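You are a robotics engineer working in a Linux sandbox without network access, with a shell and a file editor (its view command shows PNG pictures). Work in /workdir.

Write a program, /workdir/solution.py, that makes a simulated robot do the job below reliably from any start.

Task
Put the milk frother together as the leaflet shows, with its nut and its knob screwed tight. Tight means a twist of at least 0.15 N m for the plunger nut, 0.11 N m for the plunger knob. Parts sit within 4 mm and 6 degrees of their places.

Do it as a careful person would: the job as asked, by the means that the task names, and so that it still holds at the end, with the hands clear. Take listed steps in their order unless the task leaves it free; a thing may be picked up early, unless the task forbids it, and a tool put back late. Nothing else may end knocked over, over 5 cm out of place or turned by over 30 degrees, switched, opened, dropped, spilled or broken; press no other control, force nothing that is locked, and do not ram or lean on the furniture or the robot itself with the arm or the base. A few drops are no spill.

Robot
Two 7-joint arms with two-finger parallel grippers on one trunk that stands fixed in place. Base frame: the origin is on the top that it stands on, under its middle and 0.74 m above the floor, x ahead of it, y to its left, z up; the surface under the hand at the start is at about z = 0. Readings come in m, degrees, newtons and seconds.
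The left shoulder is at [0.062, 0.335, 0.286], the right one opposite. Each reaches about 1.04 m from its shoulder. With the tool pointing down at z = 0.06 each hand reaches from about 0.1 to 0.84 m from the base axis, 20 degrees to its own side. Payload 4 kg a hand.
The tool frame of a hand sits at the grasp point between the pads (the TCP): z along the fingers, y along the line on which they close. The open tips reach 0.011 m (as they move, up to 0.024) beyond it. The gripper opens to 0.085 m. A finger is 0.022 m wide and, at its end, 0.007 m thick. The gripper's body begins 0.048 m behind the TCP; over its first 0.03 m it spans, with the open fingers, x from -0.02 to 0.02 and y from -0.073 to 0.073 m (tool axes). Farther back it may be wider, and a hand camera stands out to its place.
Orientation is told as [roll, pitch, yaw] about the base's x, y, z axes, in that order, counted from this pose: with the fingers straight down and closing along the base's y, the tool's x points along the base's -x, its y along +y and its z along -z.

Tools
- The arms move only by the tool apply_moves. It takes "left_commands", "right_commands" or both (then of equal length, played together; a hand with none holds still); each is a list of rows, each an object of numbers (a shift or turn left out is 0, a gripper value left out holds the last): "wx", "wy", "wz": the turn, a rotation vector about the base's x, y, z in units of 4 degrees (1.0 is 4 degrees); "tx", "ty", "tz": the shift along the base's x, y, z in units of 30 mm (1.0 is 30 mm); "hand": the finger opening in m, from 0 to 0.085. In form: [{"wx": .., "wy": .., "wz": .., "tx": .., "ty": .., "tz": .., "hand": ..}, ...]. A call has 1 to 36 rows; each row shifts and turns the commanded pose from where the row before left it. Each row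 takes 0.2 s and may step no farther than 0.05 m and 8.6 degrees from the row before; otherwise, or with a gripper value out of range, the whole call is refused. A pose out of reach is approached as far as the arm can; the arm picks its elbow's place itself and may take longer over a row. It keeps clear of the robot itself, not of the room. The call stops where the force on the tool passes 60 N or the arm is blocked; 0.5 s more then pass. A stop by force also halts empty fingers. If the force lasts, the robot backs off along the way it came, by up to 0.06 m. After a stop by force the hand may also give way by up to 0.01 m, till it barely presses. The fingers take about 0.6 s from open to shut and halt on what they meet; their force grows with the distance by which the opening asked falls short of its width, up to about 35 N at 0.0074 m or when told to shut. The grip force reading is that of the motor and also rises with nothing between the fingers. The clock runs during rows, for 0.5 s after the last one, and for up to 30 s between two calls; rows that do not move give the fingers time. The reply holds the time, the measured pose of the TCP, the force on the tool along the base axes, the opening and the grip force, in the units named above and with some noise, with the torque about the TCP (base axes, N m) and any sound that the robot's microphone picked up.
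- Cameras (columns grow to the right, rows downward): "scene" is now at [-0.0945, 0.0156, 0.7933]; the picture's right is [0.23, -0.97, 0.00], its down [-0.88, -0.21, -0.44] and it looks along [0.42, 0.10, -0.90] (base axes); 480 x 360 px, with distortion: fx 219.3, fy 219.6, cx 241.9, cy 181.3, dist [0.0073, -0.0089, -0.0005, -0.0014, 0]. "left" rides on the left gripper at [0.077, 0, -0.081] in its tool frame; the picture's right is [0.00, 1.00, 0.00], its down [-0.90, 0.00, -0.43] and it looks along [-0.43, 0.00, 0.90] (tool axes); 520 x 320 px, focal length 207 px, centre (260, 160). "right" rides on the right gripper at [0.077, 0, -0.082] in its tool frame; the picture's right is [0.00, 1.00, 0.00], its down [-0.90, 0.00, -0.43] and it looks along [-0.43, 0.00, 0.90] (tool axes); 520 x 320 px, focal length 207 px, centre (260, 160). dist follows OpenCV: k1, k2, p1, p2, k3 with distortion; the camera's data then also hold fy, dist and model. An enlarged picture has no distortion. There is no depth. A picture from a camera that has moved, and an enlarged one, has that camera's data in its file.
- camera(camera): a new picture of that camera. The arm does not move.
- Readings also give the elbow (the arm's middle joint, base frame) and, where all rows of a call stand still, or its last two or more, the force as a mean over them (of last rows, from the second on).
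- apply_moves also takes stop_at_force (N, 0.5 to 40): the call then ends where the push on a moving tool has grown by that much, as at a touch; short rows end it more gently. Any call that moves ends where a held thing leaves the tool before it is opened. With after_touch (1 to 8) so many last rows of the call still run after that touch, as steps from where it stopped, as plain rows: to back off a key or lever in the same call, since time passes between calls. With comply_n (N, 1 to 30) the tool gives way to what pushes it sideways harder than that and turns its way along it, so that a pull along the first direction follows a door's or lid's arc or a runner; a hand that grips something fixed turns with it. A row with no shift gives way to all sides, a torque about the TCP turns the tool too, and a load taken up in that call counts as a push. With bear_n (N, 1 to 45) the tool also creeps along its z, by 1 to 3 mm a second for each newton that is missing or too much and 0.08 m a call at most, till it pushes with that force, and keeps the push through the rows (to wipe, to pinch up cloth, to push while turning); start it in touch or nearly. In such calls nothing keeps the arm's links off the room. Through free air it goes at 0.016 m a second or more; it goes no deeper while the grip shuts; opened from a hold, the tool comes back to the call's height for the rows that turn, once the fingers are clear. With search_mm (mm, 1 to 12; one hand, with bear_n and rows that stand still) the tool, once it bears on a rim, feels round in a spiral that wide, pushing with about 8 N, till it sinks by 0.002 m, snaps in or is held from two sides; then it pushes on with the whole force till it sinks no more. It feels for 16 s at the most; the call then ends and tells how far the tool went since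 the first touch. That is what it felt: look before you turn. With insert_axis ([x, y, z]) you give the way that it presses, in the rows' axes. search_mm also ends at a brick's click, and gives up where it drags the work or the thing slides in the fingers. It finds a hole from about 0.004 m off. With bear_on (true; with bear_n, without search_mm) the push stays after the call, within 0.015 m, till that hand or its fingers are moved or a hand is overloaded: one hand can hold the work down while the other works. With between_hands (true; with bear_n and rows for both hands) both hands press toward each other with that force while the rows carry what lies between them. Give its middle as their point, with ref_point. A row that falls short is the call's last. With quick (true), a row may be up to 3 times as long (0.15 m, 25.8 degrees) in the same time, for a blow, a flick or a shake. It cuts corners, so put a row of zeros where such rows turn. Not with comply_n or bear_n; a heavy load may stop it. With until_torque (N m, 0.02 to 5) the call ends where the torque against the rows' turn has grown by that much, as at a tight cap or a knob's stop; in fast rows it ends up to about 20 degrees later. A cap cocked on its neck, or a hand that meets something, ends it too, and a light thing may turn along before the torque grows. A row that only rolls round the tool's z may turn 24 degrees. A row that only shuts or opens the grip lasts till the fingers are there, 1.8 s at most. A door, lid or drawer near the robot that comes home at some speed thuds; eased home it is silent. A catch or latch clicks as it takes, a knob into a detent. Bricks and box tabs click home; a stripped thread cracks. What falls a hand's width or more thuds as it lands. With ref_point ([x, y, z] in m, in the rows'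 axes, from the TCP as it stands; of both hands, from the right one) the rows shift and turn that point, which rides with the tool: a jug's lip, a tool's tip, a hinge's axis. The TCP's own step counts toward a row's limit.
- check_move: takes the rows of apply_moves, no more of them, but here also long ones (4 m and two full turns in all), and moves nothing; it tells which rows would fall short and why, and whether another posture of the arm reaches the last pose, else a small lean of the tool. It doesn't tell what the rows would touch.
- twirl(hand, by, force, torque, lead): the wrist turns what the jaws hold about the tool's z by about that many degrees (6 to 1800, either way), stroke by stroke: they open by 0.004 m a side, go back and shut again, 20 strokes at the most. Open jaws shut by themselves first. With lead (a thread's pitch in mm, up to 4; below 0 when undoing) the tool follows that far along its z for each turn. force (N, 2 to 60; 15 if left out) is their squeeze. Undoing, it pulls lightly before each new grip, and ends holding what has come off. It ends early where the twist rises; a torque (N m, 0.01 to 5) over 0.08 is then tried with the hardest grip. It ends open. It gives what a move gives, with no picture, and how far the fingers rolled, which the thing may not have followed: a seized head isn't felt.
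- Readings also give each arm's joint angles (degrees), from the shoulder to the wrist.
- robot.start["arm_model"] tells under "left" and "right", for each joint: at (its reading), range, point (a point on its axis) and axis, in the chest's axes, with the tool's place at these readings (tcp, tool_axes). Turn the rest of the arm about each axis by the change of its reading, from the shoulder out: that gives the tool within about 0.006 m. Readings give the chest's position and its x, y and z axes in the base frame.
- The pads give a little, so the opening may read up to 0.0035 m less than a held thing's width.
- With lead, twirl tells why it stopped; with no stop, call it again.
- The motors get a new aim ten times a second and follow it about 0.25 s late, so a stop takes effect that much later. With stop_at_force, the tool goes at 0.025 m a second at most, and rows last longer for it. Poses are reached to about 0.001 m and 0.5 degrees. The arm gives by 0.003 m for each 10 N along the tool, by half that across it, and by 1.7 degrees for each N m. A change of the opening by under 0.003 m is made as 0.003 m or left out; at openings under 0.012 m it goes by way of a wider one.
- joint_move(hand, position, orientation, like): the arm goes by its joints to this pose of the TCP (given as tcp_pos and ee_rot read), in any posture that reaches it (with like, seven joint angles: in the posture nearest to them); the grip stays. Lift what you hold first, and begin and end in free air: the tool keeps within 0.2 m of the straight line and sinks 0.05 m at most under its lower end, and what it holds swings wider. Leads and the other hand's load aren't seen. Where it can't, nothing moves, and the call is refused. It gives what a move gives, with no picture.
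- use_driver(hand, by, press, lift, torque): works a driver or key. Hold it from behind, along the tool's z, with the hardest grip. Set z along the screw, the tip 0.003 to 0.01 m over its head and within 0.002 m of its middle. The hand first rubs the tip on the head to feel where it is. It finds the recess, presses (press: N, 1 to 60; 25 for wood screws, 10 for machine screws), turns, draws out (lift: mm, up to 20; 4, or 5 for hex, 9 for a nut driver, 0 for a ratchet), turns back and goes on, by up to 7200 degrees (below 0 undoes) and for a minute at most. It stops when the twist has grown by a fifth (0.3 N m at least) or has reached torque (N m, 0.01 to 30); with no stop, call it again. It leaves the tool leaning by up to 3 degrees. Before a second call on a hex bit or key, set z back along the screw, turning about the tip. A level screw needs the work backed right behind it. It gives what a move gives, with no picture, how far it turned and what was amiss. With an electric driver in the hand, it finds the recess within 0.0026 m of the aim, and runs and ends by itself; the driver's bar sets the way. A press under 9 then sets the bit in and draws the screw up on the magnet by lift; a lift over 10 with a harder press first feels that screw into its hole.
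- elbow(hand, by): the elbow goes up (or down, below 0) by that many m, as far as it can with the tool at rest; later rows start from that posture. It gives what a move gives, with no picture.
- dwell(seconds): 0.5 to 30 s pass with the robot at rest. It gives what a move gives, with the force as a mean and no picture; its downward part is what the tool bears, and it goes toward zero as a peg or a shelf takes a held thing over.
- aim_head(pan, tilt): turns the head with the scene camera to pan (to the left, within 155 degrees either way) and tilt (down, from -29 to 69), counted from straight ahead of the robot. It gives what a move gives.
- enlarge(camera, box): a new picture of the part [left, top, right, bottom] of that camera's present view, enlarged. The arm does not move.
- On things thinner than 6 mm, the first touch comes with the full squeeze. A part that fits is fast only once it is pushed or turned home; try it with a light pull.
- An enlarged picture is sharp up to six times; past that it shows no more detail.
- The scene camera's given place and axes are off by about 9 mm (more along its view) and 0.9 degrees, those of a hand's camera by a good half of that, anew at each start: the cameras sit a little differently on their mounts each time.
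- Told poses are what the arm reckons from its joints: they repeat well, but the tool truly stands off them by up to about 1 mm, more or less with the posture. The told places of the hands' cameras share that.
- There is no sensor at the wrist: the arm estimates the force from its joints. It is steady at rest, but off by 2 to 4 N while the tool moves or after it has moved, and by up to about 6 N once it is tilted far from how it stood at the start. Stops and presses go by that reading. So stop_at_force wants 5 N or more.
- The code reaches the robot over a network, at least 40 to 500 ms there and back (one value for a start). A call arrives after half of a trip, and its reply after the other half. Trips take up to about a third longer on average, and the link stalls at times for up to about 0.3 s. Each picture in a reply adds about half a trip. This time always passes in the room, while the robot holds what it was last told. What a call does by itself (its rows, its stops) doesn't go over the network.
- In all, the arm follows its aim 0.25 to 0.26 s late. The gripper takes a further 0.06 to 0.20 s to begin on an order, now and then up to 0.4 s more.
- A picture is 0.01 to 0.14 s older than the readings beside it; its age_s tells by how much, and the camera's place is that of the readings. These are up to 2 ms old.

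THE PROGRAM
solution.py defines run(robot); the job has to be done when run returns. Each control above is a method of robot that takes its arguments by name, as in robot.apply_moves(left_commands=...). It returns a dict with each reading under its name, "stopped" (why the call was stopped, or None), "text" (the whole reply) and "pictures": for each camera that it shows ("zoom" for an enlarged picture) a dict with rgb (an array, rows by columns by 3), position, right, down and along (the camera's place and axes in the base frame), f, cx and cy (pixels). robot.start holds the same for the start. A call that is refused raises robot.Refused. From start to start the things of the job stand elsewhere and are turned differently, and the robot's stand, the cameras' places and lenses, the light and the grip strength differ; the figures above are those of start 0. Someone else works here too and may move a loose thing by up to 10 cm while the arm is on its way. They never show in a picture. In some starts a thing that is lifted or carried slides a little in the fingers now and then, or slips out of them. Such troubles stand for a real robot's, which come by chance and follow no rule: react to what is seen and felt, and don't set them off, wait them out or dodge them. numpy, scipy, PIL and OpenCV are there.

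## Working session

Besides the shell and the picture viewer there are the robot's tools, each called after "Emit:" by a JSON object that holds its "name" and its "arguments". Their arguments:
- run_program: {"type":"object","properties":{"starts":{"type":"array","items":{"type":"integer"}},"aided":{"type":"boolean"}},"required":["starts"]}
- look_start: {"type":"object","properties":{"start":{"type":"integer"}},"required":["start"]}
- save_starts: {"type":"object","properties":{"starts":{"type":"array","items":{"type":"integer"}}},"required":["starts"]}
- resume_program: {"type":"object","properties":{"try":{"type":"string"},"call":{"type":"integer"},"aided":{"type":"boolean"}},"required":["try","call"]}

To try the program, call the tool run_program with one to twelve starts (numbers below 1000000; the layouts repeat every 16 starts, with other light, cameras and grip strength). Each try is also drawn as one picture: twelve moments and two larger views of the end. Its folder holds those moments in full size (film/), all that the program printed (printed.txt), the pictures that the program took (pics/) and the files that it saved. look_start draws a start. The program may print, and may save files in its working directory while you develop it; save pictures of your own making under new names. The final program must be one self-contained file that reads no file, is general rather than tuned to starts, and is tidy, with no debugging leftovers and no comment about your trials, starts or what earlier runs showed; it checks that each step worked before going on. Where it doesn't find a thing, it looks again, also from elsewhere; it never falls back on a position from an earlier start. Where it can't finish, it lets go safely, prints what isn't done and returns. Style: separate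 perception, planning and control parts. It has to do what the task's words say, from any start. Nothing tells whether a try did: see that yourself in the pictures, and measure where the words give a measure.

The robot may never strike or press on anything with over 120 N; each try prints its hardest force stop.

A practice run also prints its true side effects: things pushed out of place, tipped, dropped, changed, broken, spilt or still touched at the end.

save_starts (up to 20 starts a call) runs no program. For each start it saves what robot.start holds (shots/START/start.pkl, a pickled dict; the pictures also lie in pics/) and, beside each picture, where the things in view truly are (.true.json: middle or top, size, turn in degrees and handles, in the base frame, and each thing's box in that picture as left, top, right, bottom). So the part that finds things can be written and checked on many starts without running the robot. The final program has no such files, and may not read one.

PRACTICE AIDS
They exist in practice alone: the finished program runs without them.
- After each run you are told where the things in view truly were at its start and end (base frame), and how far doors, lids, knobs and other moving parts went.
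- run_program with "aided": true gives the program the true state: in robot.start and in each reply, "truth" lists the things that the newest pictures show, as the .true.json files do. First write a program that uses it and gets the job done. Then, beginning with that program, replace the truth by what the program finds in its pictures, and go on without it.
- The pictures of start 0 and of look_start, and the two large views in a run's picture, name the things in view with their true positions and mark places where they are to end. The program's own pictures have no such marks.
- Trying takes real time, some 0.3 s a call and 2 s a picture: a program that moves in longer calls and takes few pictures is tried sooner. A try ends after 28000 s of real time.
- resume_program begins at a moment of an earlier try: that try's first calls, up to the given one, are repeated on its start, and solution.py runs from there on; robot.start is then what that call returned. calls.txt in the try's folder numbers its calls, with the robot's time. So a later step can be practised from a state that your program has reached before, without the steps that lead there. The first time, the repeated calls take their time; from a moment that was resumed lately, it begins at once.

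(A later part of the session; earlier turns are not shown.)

```bash
cd /workdir && cat src/c1_find.py src/c2_fit.py src/c3_jug.py src/c4_places.py
```

```text
# ======================================================================================
# Perception
# ======================================================================================

# Colours, as the logarithms of red over green and of blue over green.
HUES = {'grey': (0.04, -0.01), 'green': (-0.19, -0.20), 'wood': (0.25, -0.33),
        'red': (0.62, -0.03), 'yellow': (0.28, -0.85), 'blue': (-0.25, 0.36)}
CELL = 0.002                # of the maps that show the table from above


def hues(rgb):
    logs = np.log(rgb + 4)
    return logs[..., ::2] - logs[..., 1:2]


def white_balanced(rgb):
    """The picture without its colour cast; most of any picture is grey, green or wood."""
    off = hues(cv2.blur(rgb, (5, 5))[::6, ::6]).reshape(-1, 1, 2) - np.float32(list(HUES.values())[:3])
    red, blue = np.median(off[np.arange(len(off)), length(off).argmin(1)], 0)
    return rgb * np.exp(np.float32([-red, 0, -blue]))


class View:
    """A picture with its camera."""

    def __init__(self, picture, mount=np.eye(4)):
        self.told = pose(picture['position'], axes(picture['along'], picture['right']))
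        self.camera = self.told @ mount
        self.rgb = white_balanced(np.asarray(picture['rgb'], np.float32))
        self.focal, self.centre = picture['f'], np.array([picture['cx'], picture['cy']])
        self.size = np.array(self.rgb.shape[1::-1])
        self.blurs = {}

    @property
    def eye(self):
        return origin(self.camera)

    def project(self, points):
        local = (points - self.eye) @ self.camera[:3, :3]
        return self.centre + self.focal * local[..., :2] / np.maximum(local[..., 2:], 1e-3)

    def shows(self, points):
        pixels = self.project(points)
        return ((pixels > 1) & (pixels < self.size - 2)).all(-1)

    def sample(self, image, points, outside=cv2.BORDER_CONSTANT):
        """The values of an image of this view at points in space."""
        pixels = self.project(points).reshape(-1, 2).astype(np.float32)
        padded = np.resize(pixels, (len(pixels) // 1024 + 1, 1024, 2))
        values = cv2.remap(image, padded, None, cv2.INTER_LINEAR, borderMode=outside)
        return values.reshape(-1, *image.shape[2:])[:len(pixels)].reshape(points.shape[:-1] + image.shape[2:])

    def blurred(self, width):
        width = max(0.8, round(float(width) * 2) / 2)
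        if width not in self.blurs:
            self.blurs[width] = cv2.GaussianBlur(self.rgb, (0, 0), width)
        return self.blurs[width]

    def slide(self, point, height):
        """The point at that height which is seen in the same place."""
        return self.eye + (point - self.eye) * ((height - self.eye[2]) / (point[..., 2] - self.eye[2]))[..., None]

    @cached_property
    def kinds(self):
        """For each kind of surface, how much each pixel looks like it (0 to 1)."""
        logs = np.log(self.blurred(0.8) + 4)
        nearness = -np.sum((hues(self.blurred(0.8))[..., None, :] - np.float32(list(HUES.values()))) ** 2, -1) / 0.02
        shares = np.exp(nearness - nearness.max(-1, keepdims=True))
        kinds = dict(zip(HUES, np.moveaxis(shares / shares.sum(-1, keepdims=True), -1, 0).copy()))
        kinds['ground'] = kinds['green'] + kinds['wood']
        light = logs.max(-1)
        usual = np.average(light, weights=kinds['ground'] + 1e-6)
        kinds['black'] = kinds['grey'] * np.clip((usual - light - 0.05) / 0.3, 0, 1)
        lines = cv2.morphologyEx(logs.min(-1), cv2.MORPH_TOPHAT, np.ones((9, 9), np.uint8))
        kinds['gleam'] = cv2.dilate(np.clip(lines / 0.25, 0, 1), np.ones((2, 2), np.uint8))
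        return {kind: np.float32(image) for kind, image in kinds.items()}


def table_grid(middle, half_width, frame=np.eye(3)):
    steps = np.arange(-half_width, half_width, CELL)
    return middle * FLAT + steps[:, None, None] * frame[:, 0] + steps[None, :, None] * frame[:, 1]


def ring_mean(image, radius):
    size = int(radius / CELL) + 2
    rows, columns = np.mgrid[-size:size + 1, -size:size + 1]
    ring = np.clip(1 - np.abs(np.hypot(rows, columns) - radius / CELL), 0, None)
    return cv2.filter2D(image, -1, np.float32(ring / ring.sum()), borderType=cv2.BORDER_CONSTANT)


def line_mean(image, bearing, aside):
    ends = (np.outer((-0.06, 0.06), heading(bearing)) + aside * heading(bearing + 90))[:, 1::-1] / CELL
    line = cv2.line(np.zeros((71, 71), np.float32), *np.int32(np.round(35 + ends)).tolist(), 1)
    return cv2.filter2D(image, -1, line / line.sum(), borderType=cv2.BORDER_CONSTANT)


def roundness(view, centres, radius):
    """How well the picture shows the outline of a ball at each of these places."""
    sight = np.swapaxes(axes(centres - view.eye, view.camera[:3, 0]), -1, -2)
    outward, along = (heading(np.arange(start, start + 360, 18)) @ sight for start in (0, 90))
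    outline, contrasts = centres[..., None, :] + radius * outward, []
    for way in (outward, along):
        before, after = (view.sample(view.blurred(0.8), outline + step * way, cv2.BORDER_REPLICATE)
                         for step in (-0.0013, 0.0013))
        contrasts.append(length(after - before) / (before.mean(-1) + 20))
    across, along = contrasts
    return np.mean((across - along) / (across + along + 0.05), -1)


def sightings(view, name, grid):
    """Where on the table a part may be, as (score, the middle of the part), best first."""
    part, scores = PARTS[name], np.ones(grid.shape[:2], np.float32)
    for kind, radius, height, wanted in part.rings:
        seen = view.sample(view.kinds[kind], grid + (height + BOARD_TOP / 2) * UP)
        share = np.clip(ring_mean(seen, radius), 0, 1)
        scores *= share if wanted else 1 - share
    middles = grid + (part.middle + BOARD_TOP / 2) * UP
    if name == KNOB:
        scores[scores < 0.4] = 0
        scores[scores > 0] *= roundness(view, middles[scores > 0], part.radius)
    smooth = cv2.GaussianBlur(scores, (0, 0), 1.5) if part.reversible else scores
    peaks = np.argwhere((smooth == cv2.dilate(smooth, np.ones((15, 15), np.uint8))) & (scores > 0.03))
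    found = [(float(scores[row, column]), middles[row, column]) for row, column in peaks]
    return sorted(found, key=lambda sighting: -sighting[0])[:8]


class Board:
    """The green board: x along it, y towards the back of the table."""

    def __init__(self, view):
        grid = table_grid(np.array([0.35, 0.0, 0.0]), 0.7) + BOARD_TOP * UP
        green = cv2.morphologyEx(np.uint8(view.sample(view.kinds['green'], grid) > 0.5),
                                 cv2.MORPH_OPEN, np.ones((9, 9), np.uint8))
        count, labels, stats, _ = cv2.connectedComponentsWithStats(cv2.dilate(green, np.ones((21, 21), np.uint8)))
        if count < 2:
            raise Trouble('the board is not in view')
        points = grid[(labels == 1 + stats[1:, cv2.CC_STAT_AREA].argmax()) & (green > 0)] * FLAT
        frames = rotation(np.arange(-180, 0, 0.5)[:, None] * UP)
        low, high = np.percentile(points[::5] @ frames, (0.3, 99.7), axis=1)
        spans = (high - low)[:, :2]
        best = np.argmin(spans.prod(-1) + (spans[:, 0] < spans[:, 1]))
        self.place = pose(frames[best] @ (low + high)[best] / 2, frames[best])
        self.half_size = spans[best] / 2


class Backdrop:
    """Where the free table ends behind the board: at the leaflet's foot, or else at the wall."""

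    HALF_WIDTH = 0.6

    def __init__(self, view, board):
        self.place = board.place
        grid = table_grid(origin(board.place), self.HALF_WIDTH, board.place[:3, :3])
        covered = cv2.medianBlur(np.uint8(view.sample(1 - view.kinds['ground'], grid) > 0.5), 25)
        self.bare = grid[::5, ::5][covered[::5, ::5] == 0]
        covered = cv2.morphologyEx(covered, cv2.MORPH_OPEN, np.ones((55, 21), np.uint8))
        behind = np.arange(covered.shape[1]) * CELL - self.HALF_WIDTH
        feet = np.where(covered & (behind > board.half_size[1]), behind, self.HALF_WIDTH).min(1)
        self.feet = cv2.erode(feet[None], np.ones((1, 41), np.uint8))[0]

    def depth(self, points):
        """How far points are behind that line."""
        local = (points[..., :3] - origin(self.place)) @ self.place[:3, :2]
        return local[..., 1] - np.interp((local[..., 0] + self.HALF_WIDTH) / CELL,
                                         np.arange(len(self.feet)), self.feet)


def outline(part, places, eye):
    """Points on a part's edges as seen from the eye, the way across each edge, and which are in sight."""
    eyes = carry(np.linalg.inv(places), [eye])
    corners = np.array(part.profile).reshape(-1, 2)
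    sides = unit(np.diff(corners, axis=0)[:, ::-1] * [1, -1])
    faces = np.r_[[(0, -1)], sides, [(0, 1)]]
    circles = [(*corner, below, above) for corner, below, above in zip(corners, faces, faces[1:])]
    circles += [(radius, height, np.array([0, way]), np.array([1, way])) for radius, height, way in part.marks]
    points, tangents, seen = [], [], []
    for index, (radius, height, below, above) in enumerate(circles):
        out = heading(np.linspace(0, 360, 24 if radius < 0.006 else 48, endpoint=False))
        ring = radius * out + height * UP
        first, second = (dot(unit(eyes - ring), face[0] * out + face[1] * UP) for face in (below, above))
        if index >= len(corners):
            visible = first > 0.2
        else:
            convex = below[0] * above[1] - below[1] * above[0] > 0
            crease = (np.minimum(first, second) > 0.15) & (dot(below, above) < 0.72)
            visible = crease | (convex & (first * second < 0))
        points.append(np.broadcast_to(ring, visible.shape + (3,)))
        tangents.append(np.broadcast_to(np.cross(UP, out), visible.shape + (3,)))
        seen.append(visible)

    # Each side also shows two straight edges, where the line of sight grazes it.
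    bearing = np.degrees(np.arctan2(eyes[..., 1], eyes[..., 0]))
    for low, high, side in zip(corners, corners[1:], sides):
        count = int(min(10, 12 * length(high - low) / corners[:, 0].max()))
        if side[0] < 0.3 or count == 0:
            continue
        cosine = (dot(low, side) - side[1] * eyes[..., 2]) / (side[0] * length(eyes[..., :2]) + 1e-9)
        out = heading(bearing + np.repeat([-1, 1], count) * np.degrees(np.arccos(np.clip(cosine, -1, 1))))
        radius, height = np.tile(np.linspace(low, high, count + 2)[1:-1], (2, 1)).T
        points.append(radius[:, None] * out + height[:, None] * UP)
        tangents.append((high - low)[0] * out + (high - low)[1] * UP)
        seen.append(np.broadcast_to((np.abs(cosine) < 1) & (np.abs(unit(eyes)[..., 2]) < 0.97), out.shape[:-1]))
    points = carry(places, np.concatenate(points, -2))
    tangents = np.concatenate(tangents, -2) @ np.swapaxes(places[..., :3, :3], -1, -2)
    return points, unit(np.cross(tangents, points - eye)), np.concatenate(seen, -1)


def edges(view, points, normals, reach):
    """How far along its normal the edge near each point lies, and how clear it is (0 to 1)."""
    pixel = np.median(length(points - view.eye)) / view.focal
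    step = max(reach / 8, 0.7 * pixel)
    count = int(np.ceil(reach / step)) + 2
    offsets = np.arange(-count, count + 1) * step
    lines = view.sample(view.blurred(0.7 * step / pixel),
                        points[..., None, :] + offsets[:, None] * normals[..., None, :], cv2.BORDER_REPLICATE)
    slopes = length(lines[..., 2:, :] - lines[..., :-2, :]) / (lines.mean((-1, -2))[..., None] + 20)
    tops = (slopes[..., 1:-1] >= slopes[..., 2:]) & (slopes[..., 1:-1] >= slopes[..., :-2])
    clearness = tops * slopes[..., 1:-1] / (slopes[..., 1:-1] + 0.1)
    best = np.argmax(clearness * (1 - 0.4 * (offsets[2:-2] / offsets[-3]) ** 2), -1)[..., None]
    before, peak, after = (np.take_along_axis(slopes, best + shift, -1)[..., 0] for shift in range(3))
    fraction = np.clip((after - before) / (2 * (2 * peak - before - after) + 1e-9), -0.5, 0.5)
    return offsets[2:-2][best[..., 0]] + step * fraction, np.take_along_axis(clearness, best, -1)[..., 0], pixel


def robust_solution(rows, misses, weights, scale, prior, wanted):
    """Least squares that heeds misses far beyond the scale little, drawn toward `wanted` by the prior."""
    change = np.zeros(wanted.shape)
    for widen in (4, 2, 1, 1):
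        left = misses - (rows @ change[..., None])[..., 0]
        heeded = np.swapaxes(rows * (weights / (1 + (left / (widen * scale)) ** 2) ** 2)[..., None], -1, -2)
        heeded /= 10 * scale ** 2
        change = np.linalg.solve(heeded @ rows + prior,
                                 heeded @ misses[..., None] + prior @ wanted[..., None])[..., 0]
    return change


def fit(views, part, guesses, play, tilt, reach=0.003, hidden=None):
    """Fit a part's outline to the pictures, from each of the guesses.

    The columns of `play` tell how far its middle may well be off in three ways, `tilt` how far its axis may.
    Returns the places and, for each, how much of the outline the pictures bear out (0 to 1).
    """
    prior = np.linalg.inv(block_diag(play @ play.T, np.radians(tilt) ** 2 * np.eye(3)))
    places = guesses
    for reach in reach * np.array([1, 1, 0.6, 0.4, 0.25, 0.15, 0.1, 0.1]):
        middles = carry(places, [part.middle * UP])
        rows, misses, weights, seens, nearness = [], [], [], [], []
        for view in views:
            points, normals, seen = outline(part, places, view.eye)
            seen = seen & view.shows(points) & (True if hidden is None else ~hidden(points))
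            miss, clearness, pixel = edges(view, points, normals, reach)
            rows.append(np.concatenate([normals, np.cross(points - middles, normals)], -1))
            misses.append(miss), seens.append(seen), weights.append(seen * clearness)
            nearness.append(np.exp(-(miss / max(0.00025, pixel)) ** 2 / 2))
        rows = np.concatenate(rows, -2)
        misses, weights, seens, nearness = (np.concatenate(a, -1) for a in (misses, weights, seens, nearness))
        back = np.concatenate([(carry(guesses, [part.middle * UP]) - middles)[..., 0, :],
                               np.radians(turn_between(places, guesses))], -1)
        change = robust_solution(rows, misses, weights, max(reach / 4, 0.0002), prior, back)
        places = shifted(turned(places, np.degrees(change[..., 3:]), middles[..., 0, :]), change[..., :3])
    return places, np.sum(weights * nearness, -1) / np.maximum(seens.sum(-1), 30)


def lowest(part, axis):
    """The height of a part's lowest point over its origin, with its axis as given."""
    radius, height = np.array(part.profile + ((part.drums[0][0], 0),) * (part.radius > 0.02)).T
    return np.min(axis[..., 2:] * height - length(axis * FLAT)[..., None] * radius, -1)


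def ways_to_lie(name, view, middle):
    """The ways in which a part that is seen there may lie, on the table and on the board."""
    part = PARTS[name]
    turns = np.array([0 * UP] + [tilt * heading(bearing) for tilt in part.tilts for bearing in range(0, 360, 30)])
    frames = np.repeat(rotation(turns), 2, 0)
    axis = frames[..., 2]
    heights = np.tile([0, BOARD_TOP], len(turns)) - lowest(part, axis) + part.middle * axis[:, 2]
    return pose(view.slide(middle, heights) - part.middle * axis, frames)


def rim_points(view, middle):
    """Points on the bright line of the jug's rim, whose middle is seen near that place."""
    points = middle + np.arange(0.032, 0.045, 0.00015)[:, None] * heading(np.arange(0, 360, 3))[:, None]
    colours = cv2.GaussianBlur(view.sample(view.blurred(0.8), points), (13, 1), 2)
    light = 2 * np.log(colours.min(-1) + 4) - np.log(colours.max(-1) + 4)
    ridge = light[:, 8:-8] - np.maximum(light[:, :-16], light[:, 16:])
    return points[np.arange(len(points)), ridge.argmax(1) + 8][ridge.max(1) > 0.05]


def fit_rim(views, middles, mount_play):
    """The camera's mount, the middle of the rim, and the share of the rim that each view bears out."""
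    height = middles[0][2]
    sights = [(rim_points(view, middle) - view.eye) @ view.camera[:3, :3] for view, middle in zip(views, middles)]

    def misses(values):
        for view, sight in zip(views, sights):
            camera = view.camera @ pose(values[:3] / 1000, rotation(values[3:6]))
            rays = sight @ camera[:3, :3].T
            hits = origin(camera) + rays * (height - camera[2, 3]) / rays[:, 2:]
            yield (length(hits[:, :2] - values[6:] / 1000) - RIM_RADIUS) / 0.0002

    values = np.r_[np.zeros(6), 1000 * np.mean(middles, 0)[:2]]
    for loss in ('soft_l1', 'cauchy'):
        values = least_squares(lambda v: np.concatenate([*misses(v), v[:6] / mount_play]), values, loss=loss).x
    shares = [np.sum(np.abs(miss) < 2) / 120 for miss in misses(values)]
    return pose(values[:3] / 1000, rotation(values[3:6])), np.r_[values[6:] / 1000, height], min(shares)


def handle_bearing(views, foot):
    """The direction in which the black handle stands out from a jug with its foot at that place."""
    bearings = np.arange(0, 360, 3)
    points = foot + 0.092 * UP + np.arange(0.046, 0.072, 0.002)[:, None] * heading(bearings)[:, None]
    black = sum(view.sample(view.kinds['black'], points).mean(1) for view in views)
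    return bearings[np.argmax(2 * black - np.roll(black, 6) - np.roll(black, -6))]


def lying_place(view, name, middle, place):
    """How a part lies that is seen there and was thought to be at that place, and how sure that is."""
    part = PARTS[name]
    for _ in range(2):
        guesses = np.r_[ways_to_lie(name, view, middle), [place]]
        places, scores = fit([view], part, guesses, np.diag([0.003, 0.003, 0.002]), 12)
        scores = scores - 0.03 * (angle(places[:, :3, 2], UP) > 3) * (name == KNOB)
        place = places[np.argmax(scores)]
        middle = carry(place, [part.middle * UP])[0]
    if part.reversible and place[2, 2] < 0:
        place = turned(place, 180 * place[:3, 0], middle)
    if angle(place[:3, 2], UP) < 2.5:
        ground = BOARD_TOP * (origin(place)[2] > BOARD_TOP / 2)
        if abs(origin(place)[2] - ground) < 0.004:
            place = upright(view.slide(middle, ground + part.middle) - part.middle * UP)
    return place, scores.max()


def ways_to_topple(view, grid):
    """The ways in which the plunger may lie on its side, if a straight grey line crosses the bare ground."""
    grid, bearings = grid + 0.025 * UP, np.arange(0, 180, 2)
    grey, ground = (view.sample(view.kinds[kind], grid) for kind in ('grey', 'ground'))
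    scores = np.array([line_mean(grey, bearing, 0) * line_mean(ground, bearing, -0.009)
                       * line_mean(ground, bearing, 0.009) for bearing in bearings])
    index, row, column = np.unravel_index(scores.argmax(), scores.shape)
    ways, wheel_at, under_wheel, under_tip = (values.ravel() for values in np.meshgrid(
        (0, 180), np.arange(-0.105, -0.045, 0.004), (0, BOARD_TOP), (0, BOARD_TOP)))
    ways = heading(bearings[index] + ways)
    wheels = view.slide(grid[row, column] + wheel_at[:, None] * ways, under_wheel + 0.032)
    tips = view.slide(grid[row, column] + (wheel_at[:, None] + ROD_LENGTH) * ways, under_tip + 0.003)
    return pose(wheels, axes(tips - wheels, UP))[view.shows(wheels) & (scores.max() > 0.6)]


def ways_near(place):
    """The ways in which the plunger may lie on its side close to that place."""
    swung = turned(place, np.outer((-6, 0, 6), UP), carry(place, [TOPPLED.middle * UP])[0])
    return shifted(swung[:, None], table_grid(0 * UP, 0.019)[::3, ::3].reshape(-1, 3)).reshape(-1, 4, 4)


def behind_fingers(tool, opening, eye):
    """A test of which points the fingers hide from the eye."""
    def hidden(points):
        local = (points - origin(tool)) @ tool[:3, :3]
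        way = unit((eye - points) @ tool[:3, :3])
        x, y, z = np.moveaxis(local[..., None, :] + np.arange(0, 0.06, 0.003)[:, None] * way[..., None, :], -1, 0)
        half_width = np.where(z > -0.012, PAD_HALF_WIDTH + 0.0015, 0.022)
        return ((np.abs(x) < half_width) & (np.abs(y) > opening / 2 - 0.0008) & (z < FINGERTIP + 0.001)).any(-1)
    return hidden


def held_place(view, part, place, tool, opening):
    """Where a held part is that may have slid or swung between the pads, and how sure that is."""
    x, y, z = tool[:3, :3].T
    down = unit(y * y[2] - UP)
    sunk = np.outer(np.arange(0, 2 * part.reach + 0.002, 0.002), down)
    slid = np.array([across * x + along * z for across in (0, -0.004, 0.004) for along in (0, -0.003, 0.004)])
    hidden, found = behind_fingers(tool, opening, view.eye), []
    for slides, sideways, swings, tilt, doubt in ((sunk, 0.0003, [0], 0.2, 0), (slid, 0.002, [0], 0.2, 0.04),
                                                  (slid, 0.002, [0, -3, 3, -8, 8, -16, 16, -30, 30], 6, 0.07)):
        swung = turned(place, np.outer(swings, y), carry(place, [part.grip * UP])[0])
        guesses = shifted(swung[:, None], slides).reshape(-1, 4, 4)
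        play = np.c_[sideways * np.cross(y, down), 0.002 * y, 0.002 * down]
        places, scores = fit([view], part, guesses, play, tilt, 0.0025, hidden)
        found.append((places[np.argmax(scores)], scores.max() - doubt))
    return max(found, key=lambda result: result[1])


def colour_round_rod(view, middle):
    """The colour that is seen close round the rod at that place in the jug, where all colours are pale."""
    ring = view.sample(view.blurred(0.8), middle + 0.0065 * heading(np.arange(0, 360, 15)))
    hue = HUES['grey'] + 2.5 * (np.median(hues(ring), 0) - HUES['grey'])
    return min(('black', 'red', 'yellow', 'blue'), key=lambda colour: length(hue - HUES.get(colour, HUES['grey'])))


def mesh_bearing(view, middle):
    """The direction, up to quarter turns, in which the wires of the level fine sieve run."""
    steps = np.arange(-96, 96) * 0.0003
    offsets = steps[:, None, None] * heading(0) + steps[None, :, None] * heading(90)
    mesh = view.sample(view.rgb, middle + offsets).mean(-1)
    mesh = (mesh - cv2.GaussianBlur(mesh, (0, 0), 4)) * (np.abs(length(offsets) - 0.021) < 0.007)
    waves = np.fft.fftfreq(512, 0.0003)
    waves = waves[:, None] + 1j * waves[None, :]
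    power = np.abs(np.fft.fft2(mesh, (512, 512))) ** 4 * (np.abs(np.abs(waves) * MESH_PITCH - 1) < 0.15)
    return np.degrees(np.angle(np.sum(power * waves ** 4))) / 4


def standing_place(views, part, foot, across, along, hidden=None):
    """Where an upright part is that may be so far from `foot` across and along its axis, and how sure that is."""
    sideways, upward = (np.arange(-spread, spread + 1e-6, 0.002) for spread in (across, along))
    guesses = upright(foot + np.array([(x, y, z) for x in sideways for y in sideways for z in upward]))
    play = np.diag(np.clip((across, across, along), 0.0001, 0.002))
    places, scores = fit(views, part, guesses, play, 0.3, 0.0015, hidden)
    return origin(places[np.argmax(scores)]), scores.max()
```

```bash
cd /workdir && cat dev/trace.py; cat dev/ld.py; cat /tmp/ed.py; cat /tmp/c2.py; cat /tmp/j1.py; cat dev/fake.py; cat dev/plan_test.py
```

```text
# ---- development trace (never part of the final program)
import time as _time, traceback as _tb, pickle as _pickle
np.set_printoptions(precision=4, suppress=True, linewidth=200)
_TN = {'frother jug': JUG, 'plunger': PLUNGER, 'coarse sieve': COARSE, 'fine sieve': FINE, 'sieve spacer': SPACER,
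       'frother lid': LID, 'plunger nut': NUT, 'plunger knob': KNOB}
_S = dict(n=0, t=0.0, depth=0, truth={}, f=None, pics=[], link=None, seen=set())


def _log(*a):
    if _S['f'] is None:
        _S['f'] = open('trace.txt', 'w')
    print('%4d %6.1f ' % (_S['n'], _S['t']) + '  ' * _S['depth'] + ' '.join(str(x) for x in a), file=_S['f'], flush=True)


def _pose(T):
    return '%s tilt %.1f' % ((origin(T) * 1000).round(1), angle(T[:3, 2], UP))


def _brief(x):
    if isinstance(x, View):
        return '.'
    if isinstance(x, np.ndarray):
        return _pose(x) if x.shape == (4, 4) else str((x * 1000).round(1)) if x.shape == (3,) else 'array%s' % (x.shape,)
    if isinstance(x, (float, np.floating)):
        return '%.4g' % x
    if isinstance(x, (tuple, list)):
        return '(' + ', '.join(_brief(y) for y in x) + ')'
    if isinstance(x, Arm):
        return x.side
    if isinstance(x, Part):
        return 'rod end' if x is ROD_END else x.name
    if isinstance(x, Plan):
        return 'Plan(%s %.0f %s%s)' % (x.side, x.cost, x.joints.round(), '' if x.via is None else ' via')
    if isinstance(x, (str, bool, int, np.bool_)) or x is None:
        return str(x)
    return '.'


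_call = Link.call


def _traced_call(self, control, **k):
    r = _call(self, control, **k)
    _S['n'] += 1
    _S['t'] = r.get('time', _S['t'])
    _S['link'] = self
    tr = r.get('truth')
    if tr:
        for t in (tr['things'] if isinstance(tr, dict) else tr):
            if 'yaw' not in t or 'centre' not in t:
                continue
            old = _S['truth'].get(t['name'])
            _S['truth'][t['name']] = t
            if old is None or length(np.array(old['centre']) - t['centre']) > 0.0015 or abs(old['yaw'] - t['yaw']) > 1.5:
                _log('      * truth', t['name'], t['centre'], t['yaw'], t['size'])
    if r.get('stopped') or r.get('sound') or 'sound' in r.get('text', '').lower():
        side = next((s for s in SIDES if s + '_commands' in k), k.get('hand', 'left'))
        _log('   ! stopped:', r.get('stopped'), '| z %.4f' % r[side + '_tcp_pos'][2], 'F', r[side + '_wrist_force'],
             [l for l in r['text'].split('\n') if 'sound' in l.lower()])
    return r


Link.call = _traced_call


def _wrap(cls, name, quiet=False):
    f = getattr(cls, name)

    def g(self, *a, **k):
        if not quiet:
            _log('>', name, *[_brief(x) for x in a])
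        _S['depth'] += 1
        t0 = _time.process_time()
        try:
            r = f(self, *a, **k)
        except Trouble as e:
            _log('TROUBLE', e)
            raise
        finally:
            _S['depth'] -= 1
        if isinstance(self, Arm):
            _log('.', name, self.side, *[_brief(x) for x in a[-1:]], '->', _brief(r), '| at', _pose(self.pose), 'open %.4f' % self.opening,
                 'grip', self.reading('grip_force'), 'F', self.reading('wrist_force'), 'Tz', self.reading('torque')[2], 'q', self.joints.round())
        elif r is not None or quiet:
            _log('<', name, *([_brief(x) for x in a] if quiet else []), '->', _brief(r), 'cpu %.1f' % (_time.process_time() - t0))
        return r
    setattr(cls, name, g)


for _n in [n for n in vars(Job) if not n.startswith('_') and n not in ('steps', 'well_held', 'best_pick', 'grip_nut') and callable(getattr(Job, n))]:
    _wrap(Job, _n)
for _n in [n for n in vars(Lookout) if n.startswith(('see_', 'inspect', 'visit', 'lose', 'check_lead', 'calibrate', 'doubt', 'survey', 'glance', 'nut_gap', 'in_place', 'peer'))]:
    _wrap(Lookout, _n)
for _n in ('go', 'touch', 'swing', 'grip', 'spin', 'upthrust', 'twist'):
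    _wrap(Arm, _n, True)
for _n in ('rest', 'workplace'):
    _wrap(Planner, _n, True)
_start = Rig.start


def _traced_start(self, plan, task):
    _log('start', task, _brief(plan))
    return _start(self, plan, task)


Rig.start = _traced_start
_glance = Lookout.glance


def _traced_glance(self, *a):
    _glance(self, *a)
    _log('     leads', {n: [(round(float(s), 2), (m[:2] * 1000).round().astype(int).tolist()) for s, m in sorted(l, key=lambda x: -x[0])[:2]]
                        for n, l in self.leads.items()})


Lookout.glance = _traced_glance


def _overlay(view, part, place, score, hidden=None):
    im = np.ascontiguousarray(view.rgb[:, :, ::-1]).clip(0, 255).astype(np.uint8)
    points, _, seen = outline(part, place, view.eye)
    if hidden is not None:
        seen = seen & ~hidden(points)
    for p in view.project(points[seen]):
        if np.abs(p).max() < 5000:
            cv2.circle(im, (int(p[0] * 16), int(p[1] * 16)), 16, (255, 0, 255), -1, cv2.LINE_AA, 4)
    cv2.putText(im, '%d %s %.2f' % (_S['n'], _brief(part), score), (3, 18), 0, .6, (0, 255, 255), 1)
    k = 0
    while (_S['n'], k) in _S['seen']:
        k += 1
    _S['seen'].add((_S['n'], k))
    _S.setdefault('ims', []).append(cv2.resize(im, (390, 240), interpolation=cv2.INTER_AREA))


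def _true(name):
    t = next((t for n, t in _S['truth'].items() if _TN.get(n) == name), None)
    return 'truth centre %s yaw %s' % (t['centre'], t['yaw']) if t else ''


_lying, _held, _standing, _rim = lying_place, held_place, standing_place, fit_rim


def lying_place(view, name, middle, known):
    place, score = _lying(view, name, middle, known)
    _log('  lying', name, _pose(place), 'score %.2f' % score, _true(name))
    _overlay(view, PARTS[name], place, score)
    return place, score


def held_place(view, part, place, tool, opening):
    found, score = _held(view, part, place, tool, opening)
    _log('  held', _brief(part), _pose(found), 'in tool', _pose(np.linalg.inv(tool) @ found), 'moved',
         ((origin(found) - origin(place)) * 1000).round(1), 'score %.2f' % score, _true(_brief(part)))
    _overlay(view, part, found, score, behind_fingers(tool, opening, view.eye))
    return found, score


def standing_place(views, part, foot, across, along, hidden=None):
    found, score = _standing(views, part, foot, across, along, hidden)
    _log('  standing', _brief(part), _brief(found), 'moved', _brief(found - foot), 'score %.2f' % score,
         _true(PLUNGER if part is ROD_END else _brief(part)))
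    for view in views:
        _overlay(view, part, upright(found), score, hidden)
    return found, score


def fit_rim(views, middles, play):
    mount, rim, share = _rim(views, middles, play)
    _log('  rim', _brief(rim), 'share %.2f' % share, 'mount', _brief(origin(mount)), _true(JUG))
    return mount, rim, share


_toppled = Lookout.see_toppled


def _traced_toppled(self, view, grid):
    r = _toppled(self, view, grid)
    if r:
        _log('  toppled', _pose(self.scene.things[PLUNGER]), _true(PLUNGER))
        _overlay(view, TOPPLED, self.scene.things[PLUNGER], 1)
    return r


Lookout.see_toppled = _traced_toppled
_run = run


def run(robot):
    try:
        _run(robot)
    except Exception:
        _log(_tb.format_exc())
        print(_tb.format_exc()[-900:])
    ims = _S.get('ims', [])
    for first in range(0, len(ims), 20):
        page = ims[first:first + 20]
        page += [page[0] * 0] * (-len(page) % 4)
        cv2.imwrite('fits%d.jpg' % (first // 20), np.vstack([np.hstack(page[i:i + 4]) for i in range(0, len(page), 4)]))
    print('calls', _S['n'], 'time', _S['t'], 'cpu %.0f' % _time.process_time(), 'MB', __import__('resource').getrusage(0).ru_maxrss >> 10)
import glob,pickle,sys,time
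exec(''.join(open(f).read() for f in sorted(glob.glob('/workdir/src/[a-g]*.py')))+open('/workdir/dev/stub.py').read())
def recs(pattern='02[14]*'):
    for f in sorted(glob.glob(f'/workdir/runs/{pattern}/rec.pkl')): yield f.split('/')[-2],pickle.load(open(f,'rb'))
def truth_of(r):
    sc=Scene(); use_truth(sc,list(r['truth'].values())); return sc
def sheet(ims,n,out='/workdir/dev/m.png',sc=1):
    ims=[cv2.resize(i,None,fx=sc,fy=sc,interpolation=cv2.INTER_AREA) if sc!=1 else i for i in ims]
    h=max(i.shape[0] for i in ims); w=max(i.shape[1] for i in ims)
    ims=[np.pad(i,((0,h-i.shape[0]),(0,w-i.shape[1]),(0,0))) for i in ims]
    while len(ims)%n: ims.append(ims[0]*0)
    cv2.imwrite(out,np.vstack([np.hstack(ims[i:i+n]) for i in range(0,len(ims),n)]))
def bgr(v,text=''):
    im=np.ascontiguousarray(v.rgb[:,:,::-1]).clip(0,255).astype(np.uint8); cv2.putText(im,text,(3,14),0,.45,(0,255,255),1); return im
def dots(im,px,c=(255,0,255),r=1):
    for p in np.reshape(px,(-1,2)):
        if np.abs(p).max()<5000: cv2.circle(im,(int(round(p[0]*16)),int(round(p[1]*16))),int(r*16),c,-1,cv2.LINE_AA,4)
def mounts(name,rec):
    import os
    f=f'/tmp/mount_{name}.pkl'
    if os.path.exists(f): return pickle.load(open(f,'rb'))
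    M={}
    for side in('left','right'):
        cal=[r for r in rec if r['tag']=='cal' and r['cam']==side]
        if len(cal)<5: continue
        views=[View(r['picture']) for r in cal]; jug=truth_of(cal[0]).things[JUG]; tp=origin(jug)
        mid=[v.slide(sightings(v,JUG,table_grid(tp,.09))[0][1],.115) for v in views]
        m,c,sh=fit_rim(views,mid,np.repeat([5,.6],3)); M[side]=m
        views=[View(r['picture'],m) for r in cal]
        print(name,side,(origin(m)*1e3).round(1),((c-tp)*1e3).round(1),round(sh,2),[int((handle_bearing(v,c-.105*UP)-np.degrees(np.arctan2(jug[1,0],jug[0,0]))+180)%360-180) for v in [views]])
    pickle.dump(M,open(f,'wb')); return M
import json,re
def pic(run,n,name='zoom'):
    b=f'/workdir/runs/{run}/pics/%03d_{name}'%n; d=json.load(open(b+'.json')); d['rgb']=cv2.imread(b+'.png')[:,:,::-1]
    return d
def first_truth(run):
    T={}
    for l in open(f'/workdir/runs/{run}/trace.txt'):
        m=re.search(r'\* truth (.*?) (\[.*?\]) (\S+) (\[.*\])',l)
        if m and m.group(1) not in T: T[m.group(1)]=dict(name=m.group(1),centre=eval(m.group(2)),yaw=float(m.group(3)),size=eval(m.group(4)))
    return T
def zoom(run,call):
    calls=[int(l.split()[0]) for l in open(f'/workdir/runs/{run}/calls.txt') if l.split()[-1]=='enlarge']
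    pics=sorted(int(f.split('/')[-1].split('_')[0]) for f in glob.glob(f'/workdir/runs/{run}/pics/*_zoom.json'))
    return pic(run,pics[calls.index(call)])
def trace(run): return open(f'/workdir/runs/{run}/trace.txt').read().split('\n')
def vec(s): return np.array(s.split(),float)/1000
_M={}
def mounts_of(run):
    "the hand cameras' mounts, worked out again from the calibration pictures"
    if run not in _M:
        calls=[int(l.split()[0]) for l in open(f'/workdir/runs/{run}/calls.txt') if l.split()[-1]=='enlarge']; M={}; side=None
        for l in trace(run):
            m=re.search(r'> calibrate (\w+)',l)
            if m: side=m.group(1)
            m=re.search(r'^ *(\d+) .* rim \[(.*?)\] share',l)
            if m and side:
                k=calls.index(int(m.group(1))); views=[View(zoom(run,c)) for c in calls[k-4:k+1]]; rim=vec(m.group(2))
                mids=[([v.slide(s,rim[2]) for _,s in sightings(v,JUG,table_grid(rim,.07))]+[rim])[0] for v in views]
                M[side]=fit_rim(views,mids,np.repeat([5,.6],3))[0]; side=None
        _M[run]=M
    return _M[run]
def seen(run,call):
    "the view of that call, with its mount; the side is taken from the last trace line that names one"
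    side=None
    for l in trace(run):
        if l[:4].strip().isdigit() and int(l[:4])>=call: break
        m=re.search(r'> (?:see_\w+|inspect|nut_gap) (left|right)',l)
        if m: side=m.group(1)
    return View(zoom(run,call),mounts_of(run)[side])
import re,sys
def sub(f,a,b,n=1):
    p='/workdir/'+(f if '/' in f else 'src/'+f+'.py'); s=open(p).read()
    assert s.count(a)>=1, ('missing',f,a[:70])
    assert n==0 or s.count(a)==n, ('count',s.count(a),f,a[:70])
    open(p,'w').write(s.replace(a,b))
def cut(f,a,b,new):
    "replace from a up to (not including) b"
    p='/workdir/'+(f if '/' in f else 'src/'+f+'.py'); s=open(p).read(); i=s.index(a); j=s.index(b,i) if b else len(s)
    open(p,'w').write(s[:i]+new+s[j:])
exec(open('/tmp/c1.py').read().split("if __name__")[0])
for run in sorted(f.split('/')[-2] for f in glob.glob('/workdir/runs/03[12]*/trace.txt')):
    out=[]
    for side,views,rim,t in cal_sets(run):
        mids=[([v.slide(s,rim[2]) for _,s in sightings(v,JUG,table_grid(rim,.07))]+[rim])[0] for v in views]
        m,c,sh=fit_rim(views,mids,np.repeat([5,.6],3))
        res=[]
        for v,mid in zip(views,mids):
            v.camera=v.camera@m; res.append(length(fit_rim([v],[c],np.full(6,.001))[1]-c)*1e3)
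        out.append('%s m %s r %s err %s sh %.2f res %s'%(side[0],(origin(m)*1e3).round(1),turn_between(np.eye(4),m).round(2),((c-t)[:2]*1e3).round(1),sh,np.round(max(res),2)))
    print(run[4:],' | '.join(out),flush=True)
exec(open('/workdir/dev/ld.py').read())
np.set_printoptions(precision=0,suppress=True,linewidth=200)
st=pickle.load(open(glob.glob('/workdir/shots/*/start.pkl')[0],'rb'))
ch={s:Chain(st,s) for s in SIDES}
print(ch['left'].limits.T)
rows=[]
for f in sorted(glob.glob('/workdir/runs/0[23]*/trace.txt')):
    run=f.split('/')[-2]
    if int(run[:3])<28: continue
    q={}; L=open(f).read().split('\n'); seenp=set()
    for i,l in enumerate(L):
        m=re.search(r'start (.*?) Plan\((\w+) \d+ \[(.*?)\]( via)?',l)
        if m and m.group(2) in q:
            side=m.group(2); a=q[side]; b=np.array(m.group(3).split(),float)
            nxt=' '.join(L[i+1:i+4])
            refused='refused' in L[i+1]
            rowsd=(not refused) and np.abs(a-b).max()>12 and any(re.search(r'\. go '+side,x) and x[:4]==y[:4] and '. swing' in y for x,y in zip(L[i+1:i+12],L[i+2:i+13]) )
            p=origin(ch[side].forward(np.linspace(a,b,30))[0]); d=unit(p[-1]-p[0]); t=np.clip((p-p[0])@d,0,length(p[-1]-p[0]))
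            dev=length(p-p[0]-t[:,None]*d).max(); sink=min(p[0,2],p[-1,2])-p[:,2].min()
            key=(run,tuple(a),tuple(b))
            if key in seenp: continue
            seenp.add(key)
            rows.append((run,m.group(1),side,a,b,dev,sink,refused,rowsd,bool(m.group(4))))
        m=re.search(r'\. \w+ (left|right) .* q \[(.*?)\]',l)
        if m: q[m.group(1)]=np.array(m.group(2).split(),float)
print(len(rows))
for r in rows:
    if r[7] or r[3][5]*r[4][5]<0 or r[5]>.17 or r[6]>.04: print(r[0],r[1][:16],r[2],r[3],r[4],'dev %.3f sink %.3f'%r[5:7],'REFUSED' if r[7] else '', 'rows' if r[8] else '','via' if r[9] else '')
"""kinematic stand-in robot for dry runs: python dev/fake.py START"""
import sys,json,pickle,time,numpy as np,importlib.util
sp=importlib.util.spec_from_file_location('sol','/workdir/solution.py'); S=importlib.util.module_from_spec(sp); sp.loader.exec_module(S)
class Fake:
    class Refused(Exception): pass
    def __init__(s,k):
        s.start=pickle.load(open(f'/workdir/shots/{k}/start.pkl','rb')); T={}
        for c in('scene','left','right'): T.update({t['name']:t for t in json.load(open(f'/workdir/shots/{k}/pics/000_{c}.true.json'))['things']})
        s.start['truth']=list(T.values()); s.ch={h:S.Chain(s.start,h) for h in('left','right')}; s.q={h:np.array(s.start[h+'_joint angles']) for h in s.ch}; s.t=0; s.o={h:.085 for h in s.ch}
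    def rep(s):
        d={'stopped':None,'time':round(s.t,1),'truth':s.start['truth'],'pictures':{'zoom':s.start['pictures']['left']}}
        for h in s.q:
            T=s.ch[h].forward(s.q[h])[0]
            d.update({h+'_tcp_pos':T[:3,3],h+'_ee_rot':S.Rotation.from_matrix(T[:3,:3]@S.TOOL_DOWN).as_euler('xyz',degrees=True),h+'_joint angles':s.q[h].round(1),h+'_opening':s.o[h],h+'_grip_force':0,h+'_wrist_force':[0,0,0],h+'_torque':[0,0,0]})
        return d
    def apply_moves(s,**k):
        for h in s.q:
            if h+'_commands' in k:
                T=s.ch[h].forward(s.q[h])[0]; n=len(k[h+'_commands'])
                for w in k[h+'_commands']:
                    T=S.pose(T[:3,3]+.03*np.array([w.get(a,0) for a in('tx','ty','tz')]),S.rotation(4.*np.array([w.get(a,0) for a in('wx','wy','wz')]))@T[:3,:3]); s.o[h]=w.get('hand',s.o[h])
                    s.q[h],ok=s.ch[h].inverse(T,s.q[h],6)
                    if not ok or s.ch[h].slack(s.q[h])<0: print('!!! LIMIT',h,s.q[h].round())
        s.t+=.2*n+.8; return s.rep()
    def joint_move(s,hand,position,orientation,like): s.t+=np.abs(like-s.q[hand]).max()/17+1; s.q[hand]=np.array(like); return s.rep()
    def __getattr__(s,n): return lambda **k:s.rep()
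if __name__=='__main__':
    for k in sys.argv[1:]:
        t=time.time(); print('=== start',k); S.run(Fake(k)); print('cpu',time.time()-t)
exec(open('/workdir/dev/ld.py').read())
sys.path.insert(0,'/workdir/dev'); import fake
HEAD={int(n.split('start')[1])%16:[r for r in rec if r['cam']=='scene'][0]['picture'] for n,rec in recs()}
for k in sys.argv[1:]:
    F=fake.Fake(k); rig=Rig(F); sc=rig.scene; P=rig.planner; use_truth(sc,F.start['truth']); t=time.time(); out=[]
    try:
        for a in rig.arms.values(): a.go(shifted(a.pose,(.36-origin(a.pose)[2])*UP))
        v=View(HEAD.get(int(k),F.start['pictures']['scene'])); b=Board(v); tb=sc.board.place; sc.lay_out(b,Backdrop(v,b),np.r_[[(*a.chain.foot,.13) for a in rig.arms.values()],rig.balls()])
        sc.board.place=sc.backdrop.place=shifted(b.place,origin(tb)-origin(b.place))
        for s in rig.arms:
            p=P.calibration(s); a=rig.begin(p,'cal'); a.go(*p.stations); out.append('cal %.0f'%p.cost)
        for n in (PLUNGER,COARSE,SPACER,FINE,NUT,LOADED,LID,KNOB):
            if n==LOADED:
                t0=time.time(); sd,spot=P.workplace(sc.things[PLUNGER]); p=P.pick([sd],LOADED,sc.things[PLUNGER]); a=rig.begin(p,'out'); g=np.linalg.inv(p.stations[-1])@sc.things.pop(PLUNGER)
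                p2=P.set_down(a.side,PARTS[LOADED],g,spot[None]); rig.begin(p2,'down'); sc.things[LOADED]=upright(spot)
                top,w=P.two_hands(spot); S=rig.begin(w,'side'); T=rig.start(P.twirl(top.side,spot,True),'top'); S.go(*w.stations[1:]); S.go(w.stations[0])
                out.append('\n     nut: spot %s out %.0f down %.0f top %s %.0f side %.0f %s cpu %.0f\n    '%(((spot-origin(sc.board.place))[:2]@sc.board.place[:2,:2]).round(2),p.cost,p2.cost,top.side,top.cost,w.cost,w.joints.round(),time.time()-t0))
            if n not in sc.things: out.append(n+' unseen'); continue
            fs=P.fitters(PARTS[n]); p=P.pick(fs,n,sc.things[n]) or (out.append('OTHER') or P.pick(SIDES,n,sc.things[n])); a=rig.begin(p,n); g=np.linalg.inv(p.stations[-1])@sc.things.pop(n)
            if n==KNOB:
                q=P.set_down(a.side,PARTS[n],g@pose(0*UP,rotation([0,70,0])),P.free_spots(.18)[:12:2]); out.append('(down %s)'%(q and '%.0f'%q.cost))
            q=P.fitting(a.side,PARTS[n],g); rig.begin(q,'fit '+n)
            out.append('%s %s %.0f/%.0f%s'%(n[:6],a.side[0],p.cost,q.cost,' lean %.0f'%angle(g[:3,2],-UP) if angle(g[:3,2],-UP)>1 else ''))
            if n in(PLUNGER,LOADED): sc.things[PLUNGER]=upright(origin(sc.things[JUG])+JUG_FLOOR*UP)
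    except Trouble as e: out.append('TROUBLE '+str(e))
    print(k,' | '.join(out),'cpu %.0f'%(time.time()-t),'t',round(F.t),'MB',__import__('resource').getrusage(0).ru_maxrss>>10,flush=True)
```

```bash
cd /workdir && cat dev/tight.py; python dev/tight.py '032*' 2>&1 | cut -c1-220; cat /tmp/c1.py; ls runs | tail -30; df -h /workdir | tail -1
```

```text
"""relative yaw of nut/knob against plunger through the tightening, from aided traces"""
import re,sys,glob
w=lambda a:(a+180)%360-180
for f in sorted(glob.glob(f'/workdir/runs/{sys.argv[1]}/trace.txt')):
    Y={};Z={};out=[];mode=None;grip=0
    def snap(n): return (Y.get(n,0),Y.get('plunger',0))
    for l in open(f):
        m=re.search(r'\* truth (.*?) \[(.*?)\] (\S+)',l)
        if m: Y[m.group(1)]=float(m.group(3)); Z[m.group(1)]=eval(m.group(2))[2]
        m=re.search(r' grip (\d+\.\d)',l)
        if m and 'open' in l: grip=max(grip,float(m.group(1)))
        for tag,n in (('turn_nut_tight','plunger nut'),('turn_knob_tight','plunger knob')):
            if '> '+tag in l: mode=n; s0=snap(n); seq=[]; F=0
        if mode:
            m=re.search(r'upthrust .*-> (\S+)',l)
            if m: F=max(F,float(m.group(1)))
            if ' grip ' in l and '. grip' in l:
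                s=snap(mode); seq.append('%d/%d'%(w(s0[0]-s[0]-s0[1]+s[1]),w(s0[1]-s[1])))
            if '< attempt' in l or 'TROUBLE' in l:
                s=snap(mode); out.append('%s rel %d plunger %d F %.0f z %.3f  %s'%(mode[8:],w(s0[0]-s[0]-s0[1]+s[1]),w(s0[1]-s[1]),F,Z[mode]-Z['plunger'],' '.join(dict.fromkeys(seq)))); mode=None
    print(f.split('/')[-2],'grip',grip,' | '.join(out))
032_start32 grip 20.1 
032_start44 grip 39.7 nut rel 35 plunger 62 F 23 z -0.031  0/0 1/0 21/5 30/20 33/40 35/62 | knob rel 13 plunger 24 F 22 z 0.077  0/0 13/24
032_start48 grip 43.3 
032_start56 grip 21.7 nut rel 43 plunger 51 F 22 z -0.031  0/0 3/0 28/0 37/3 41/23 43/39 43/51 | knob rel 16 plunger 10 F 24 z 0.077  0/0 16/10
032_start58 grip 25.9 
032_start61 grip 42.7 nut rel 32 plunger 65 F 21 z -0.031  0/0 1/-1 22/3 27/23 31/42 32/65
032_start66 grip 32.4 nut rel 38 plunger 58 F 23 z -0.031  0/0 3/-1 24/3 33/18 36/38 38/58 | knob rel 15 plunger 28 F 23 z 0.077  0/0 15/28
032_start67 grip 27.5 nut rel 33 plunger 46 F 24 z -0.031  0/0 -4/0 17/4 29/17 33/37 33/46 | knob rel 16 plunger 26 F 22 z 0.077  0/0 16/26
032_start69 grip 32.6 nut rel 39 plunger 54 F 21 z -0.031  0/0 3/-2 23/3 32/18 35/33 39/54 | knob rel 17 plunger 15 F 20 z 0.077  0/0 17/15
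032_start70 grip 40.5 nut rel 38 plunger 48 F 23 z -0.031  0/0 1/-1 25/-1 35/14 37/34 38/48 | knob rel 16 plunger 27 F 24 z 0.077  0/0 16/27
032_start76 grip 27.4 nut rel 39 plunger 52 F 21 z -0.031  0/0 2/-1 25/1 33/14 36/31 39/52 | knob rel 32 plunger 10 F 24 z 0.077  0/0 32/10
032_start84 grip 41.5 
exec(open('/workdir/dev/ld.py').read())
np.set_printoptions(precision=2,suppress=True,linewidth=200)
def cal_sets(run):
    calls=[int(l.split()[0]) for l in open(f'/workdir/runs/{run}/calls.txt') if l.split()[-1]=='enlarge']; side=None
    for l in trace(run):
        m=re.search(r'> calibrate (\w+)',l)
        if m: side=m.group(1)
        m=re.search(r'^ *(\d+) .* rim \[(.*?)\] share (\S+) .*truth centre (\[.*?\]) yaw (\S+)',l)
        if m and side:
            k=calls.index(int(m.group(1))); t=np.array(eval(m.group(4)))-.019*heading(float(m.group(5))+90)
            yield side,[View(zoom(run,c)) for c in calls[k-4:k+1]],vec(m.group(2)),t; side=None
if __name__=='__main__':
    ims=[]
    for side,views,rim,t in cal_sets(sys.argv[1]):
        mids=[([v.slide(s,rim[2]) for _,s in sightings(v,JUG,table_grid(rim,.07))]+[rim])[0] for v in views]
        m,c,sh=fit_rim(views,mids,np.repeat([5,.6],3)); print(side,origin(m)*1e3,turn_between(np.eye(4),m),(c-t)[:2]*1e3,sh)
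        for v,mid in zip(views,mids):
            im=bgr(v,side); pts=rim_points(v,mid); dots(im,v.project(pts)); v.camera=v.camera@m
            dots(im,v.project(c+RIM_RADIUS*heading(np.arange(0,360,10))),(0,255,0)); ims.append(im)
    sheet(ims,3,sc=1.1)
029_start40
029_start41
029_start42
029_start43
029_start44
029_start45
029_start46
029_start47
030_start46
030_start49
030_start51
030_start52
031_start65
031_start68
031_start73
031_start74
031_start76
031_start77
032_start32
032_start44
032_start48
032_start56
032_start58
032_start61
032_start66
032_start67
032_start69
032_start70
032_start76
032_start84
/dev/vda        252G  3.3G   78G   4% /
```

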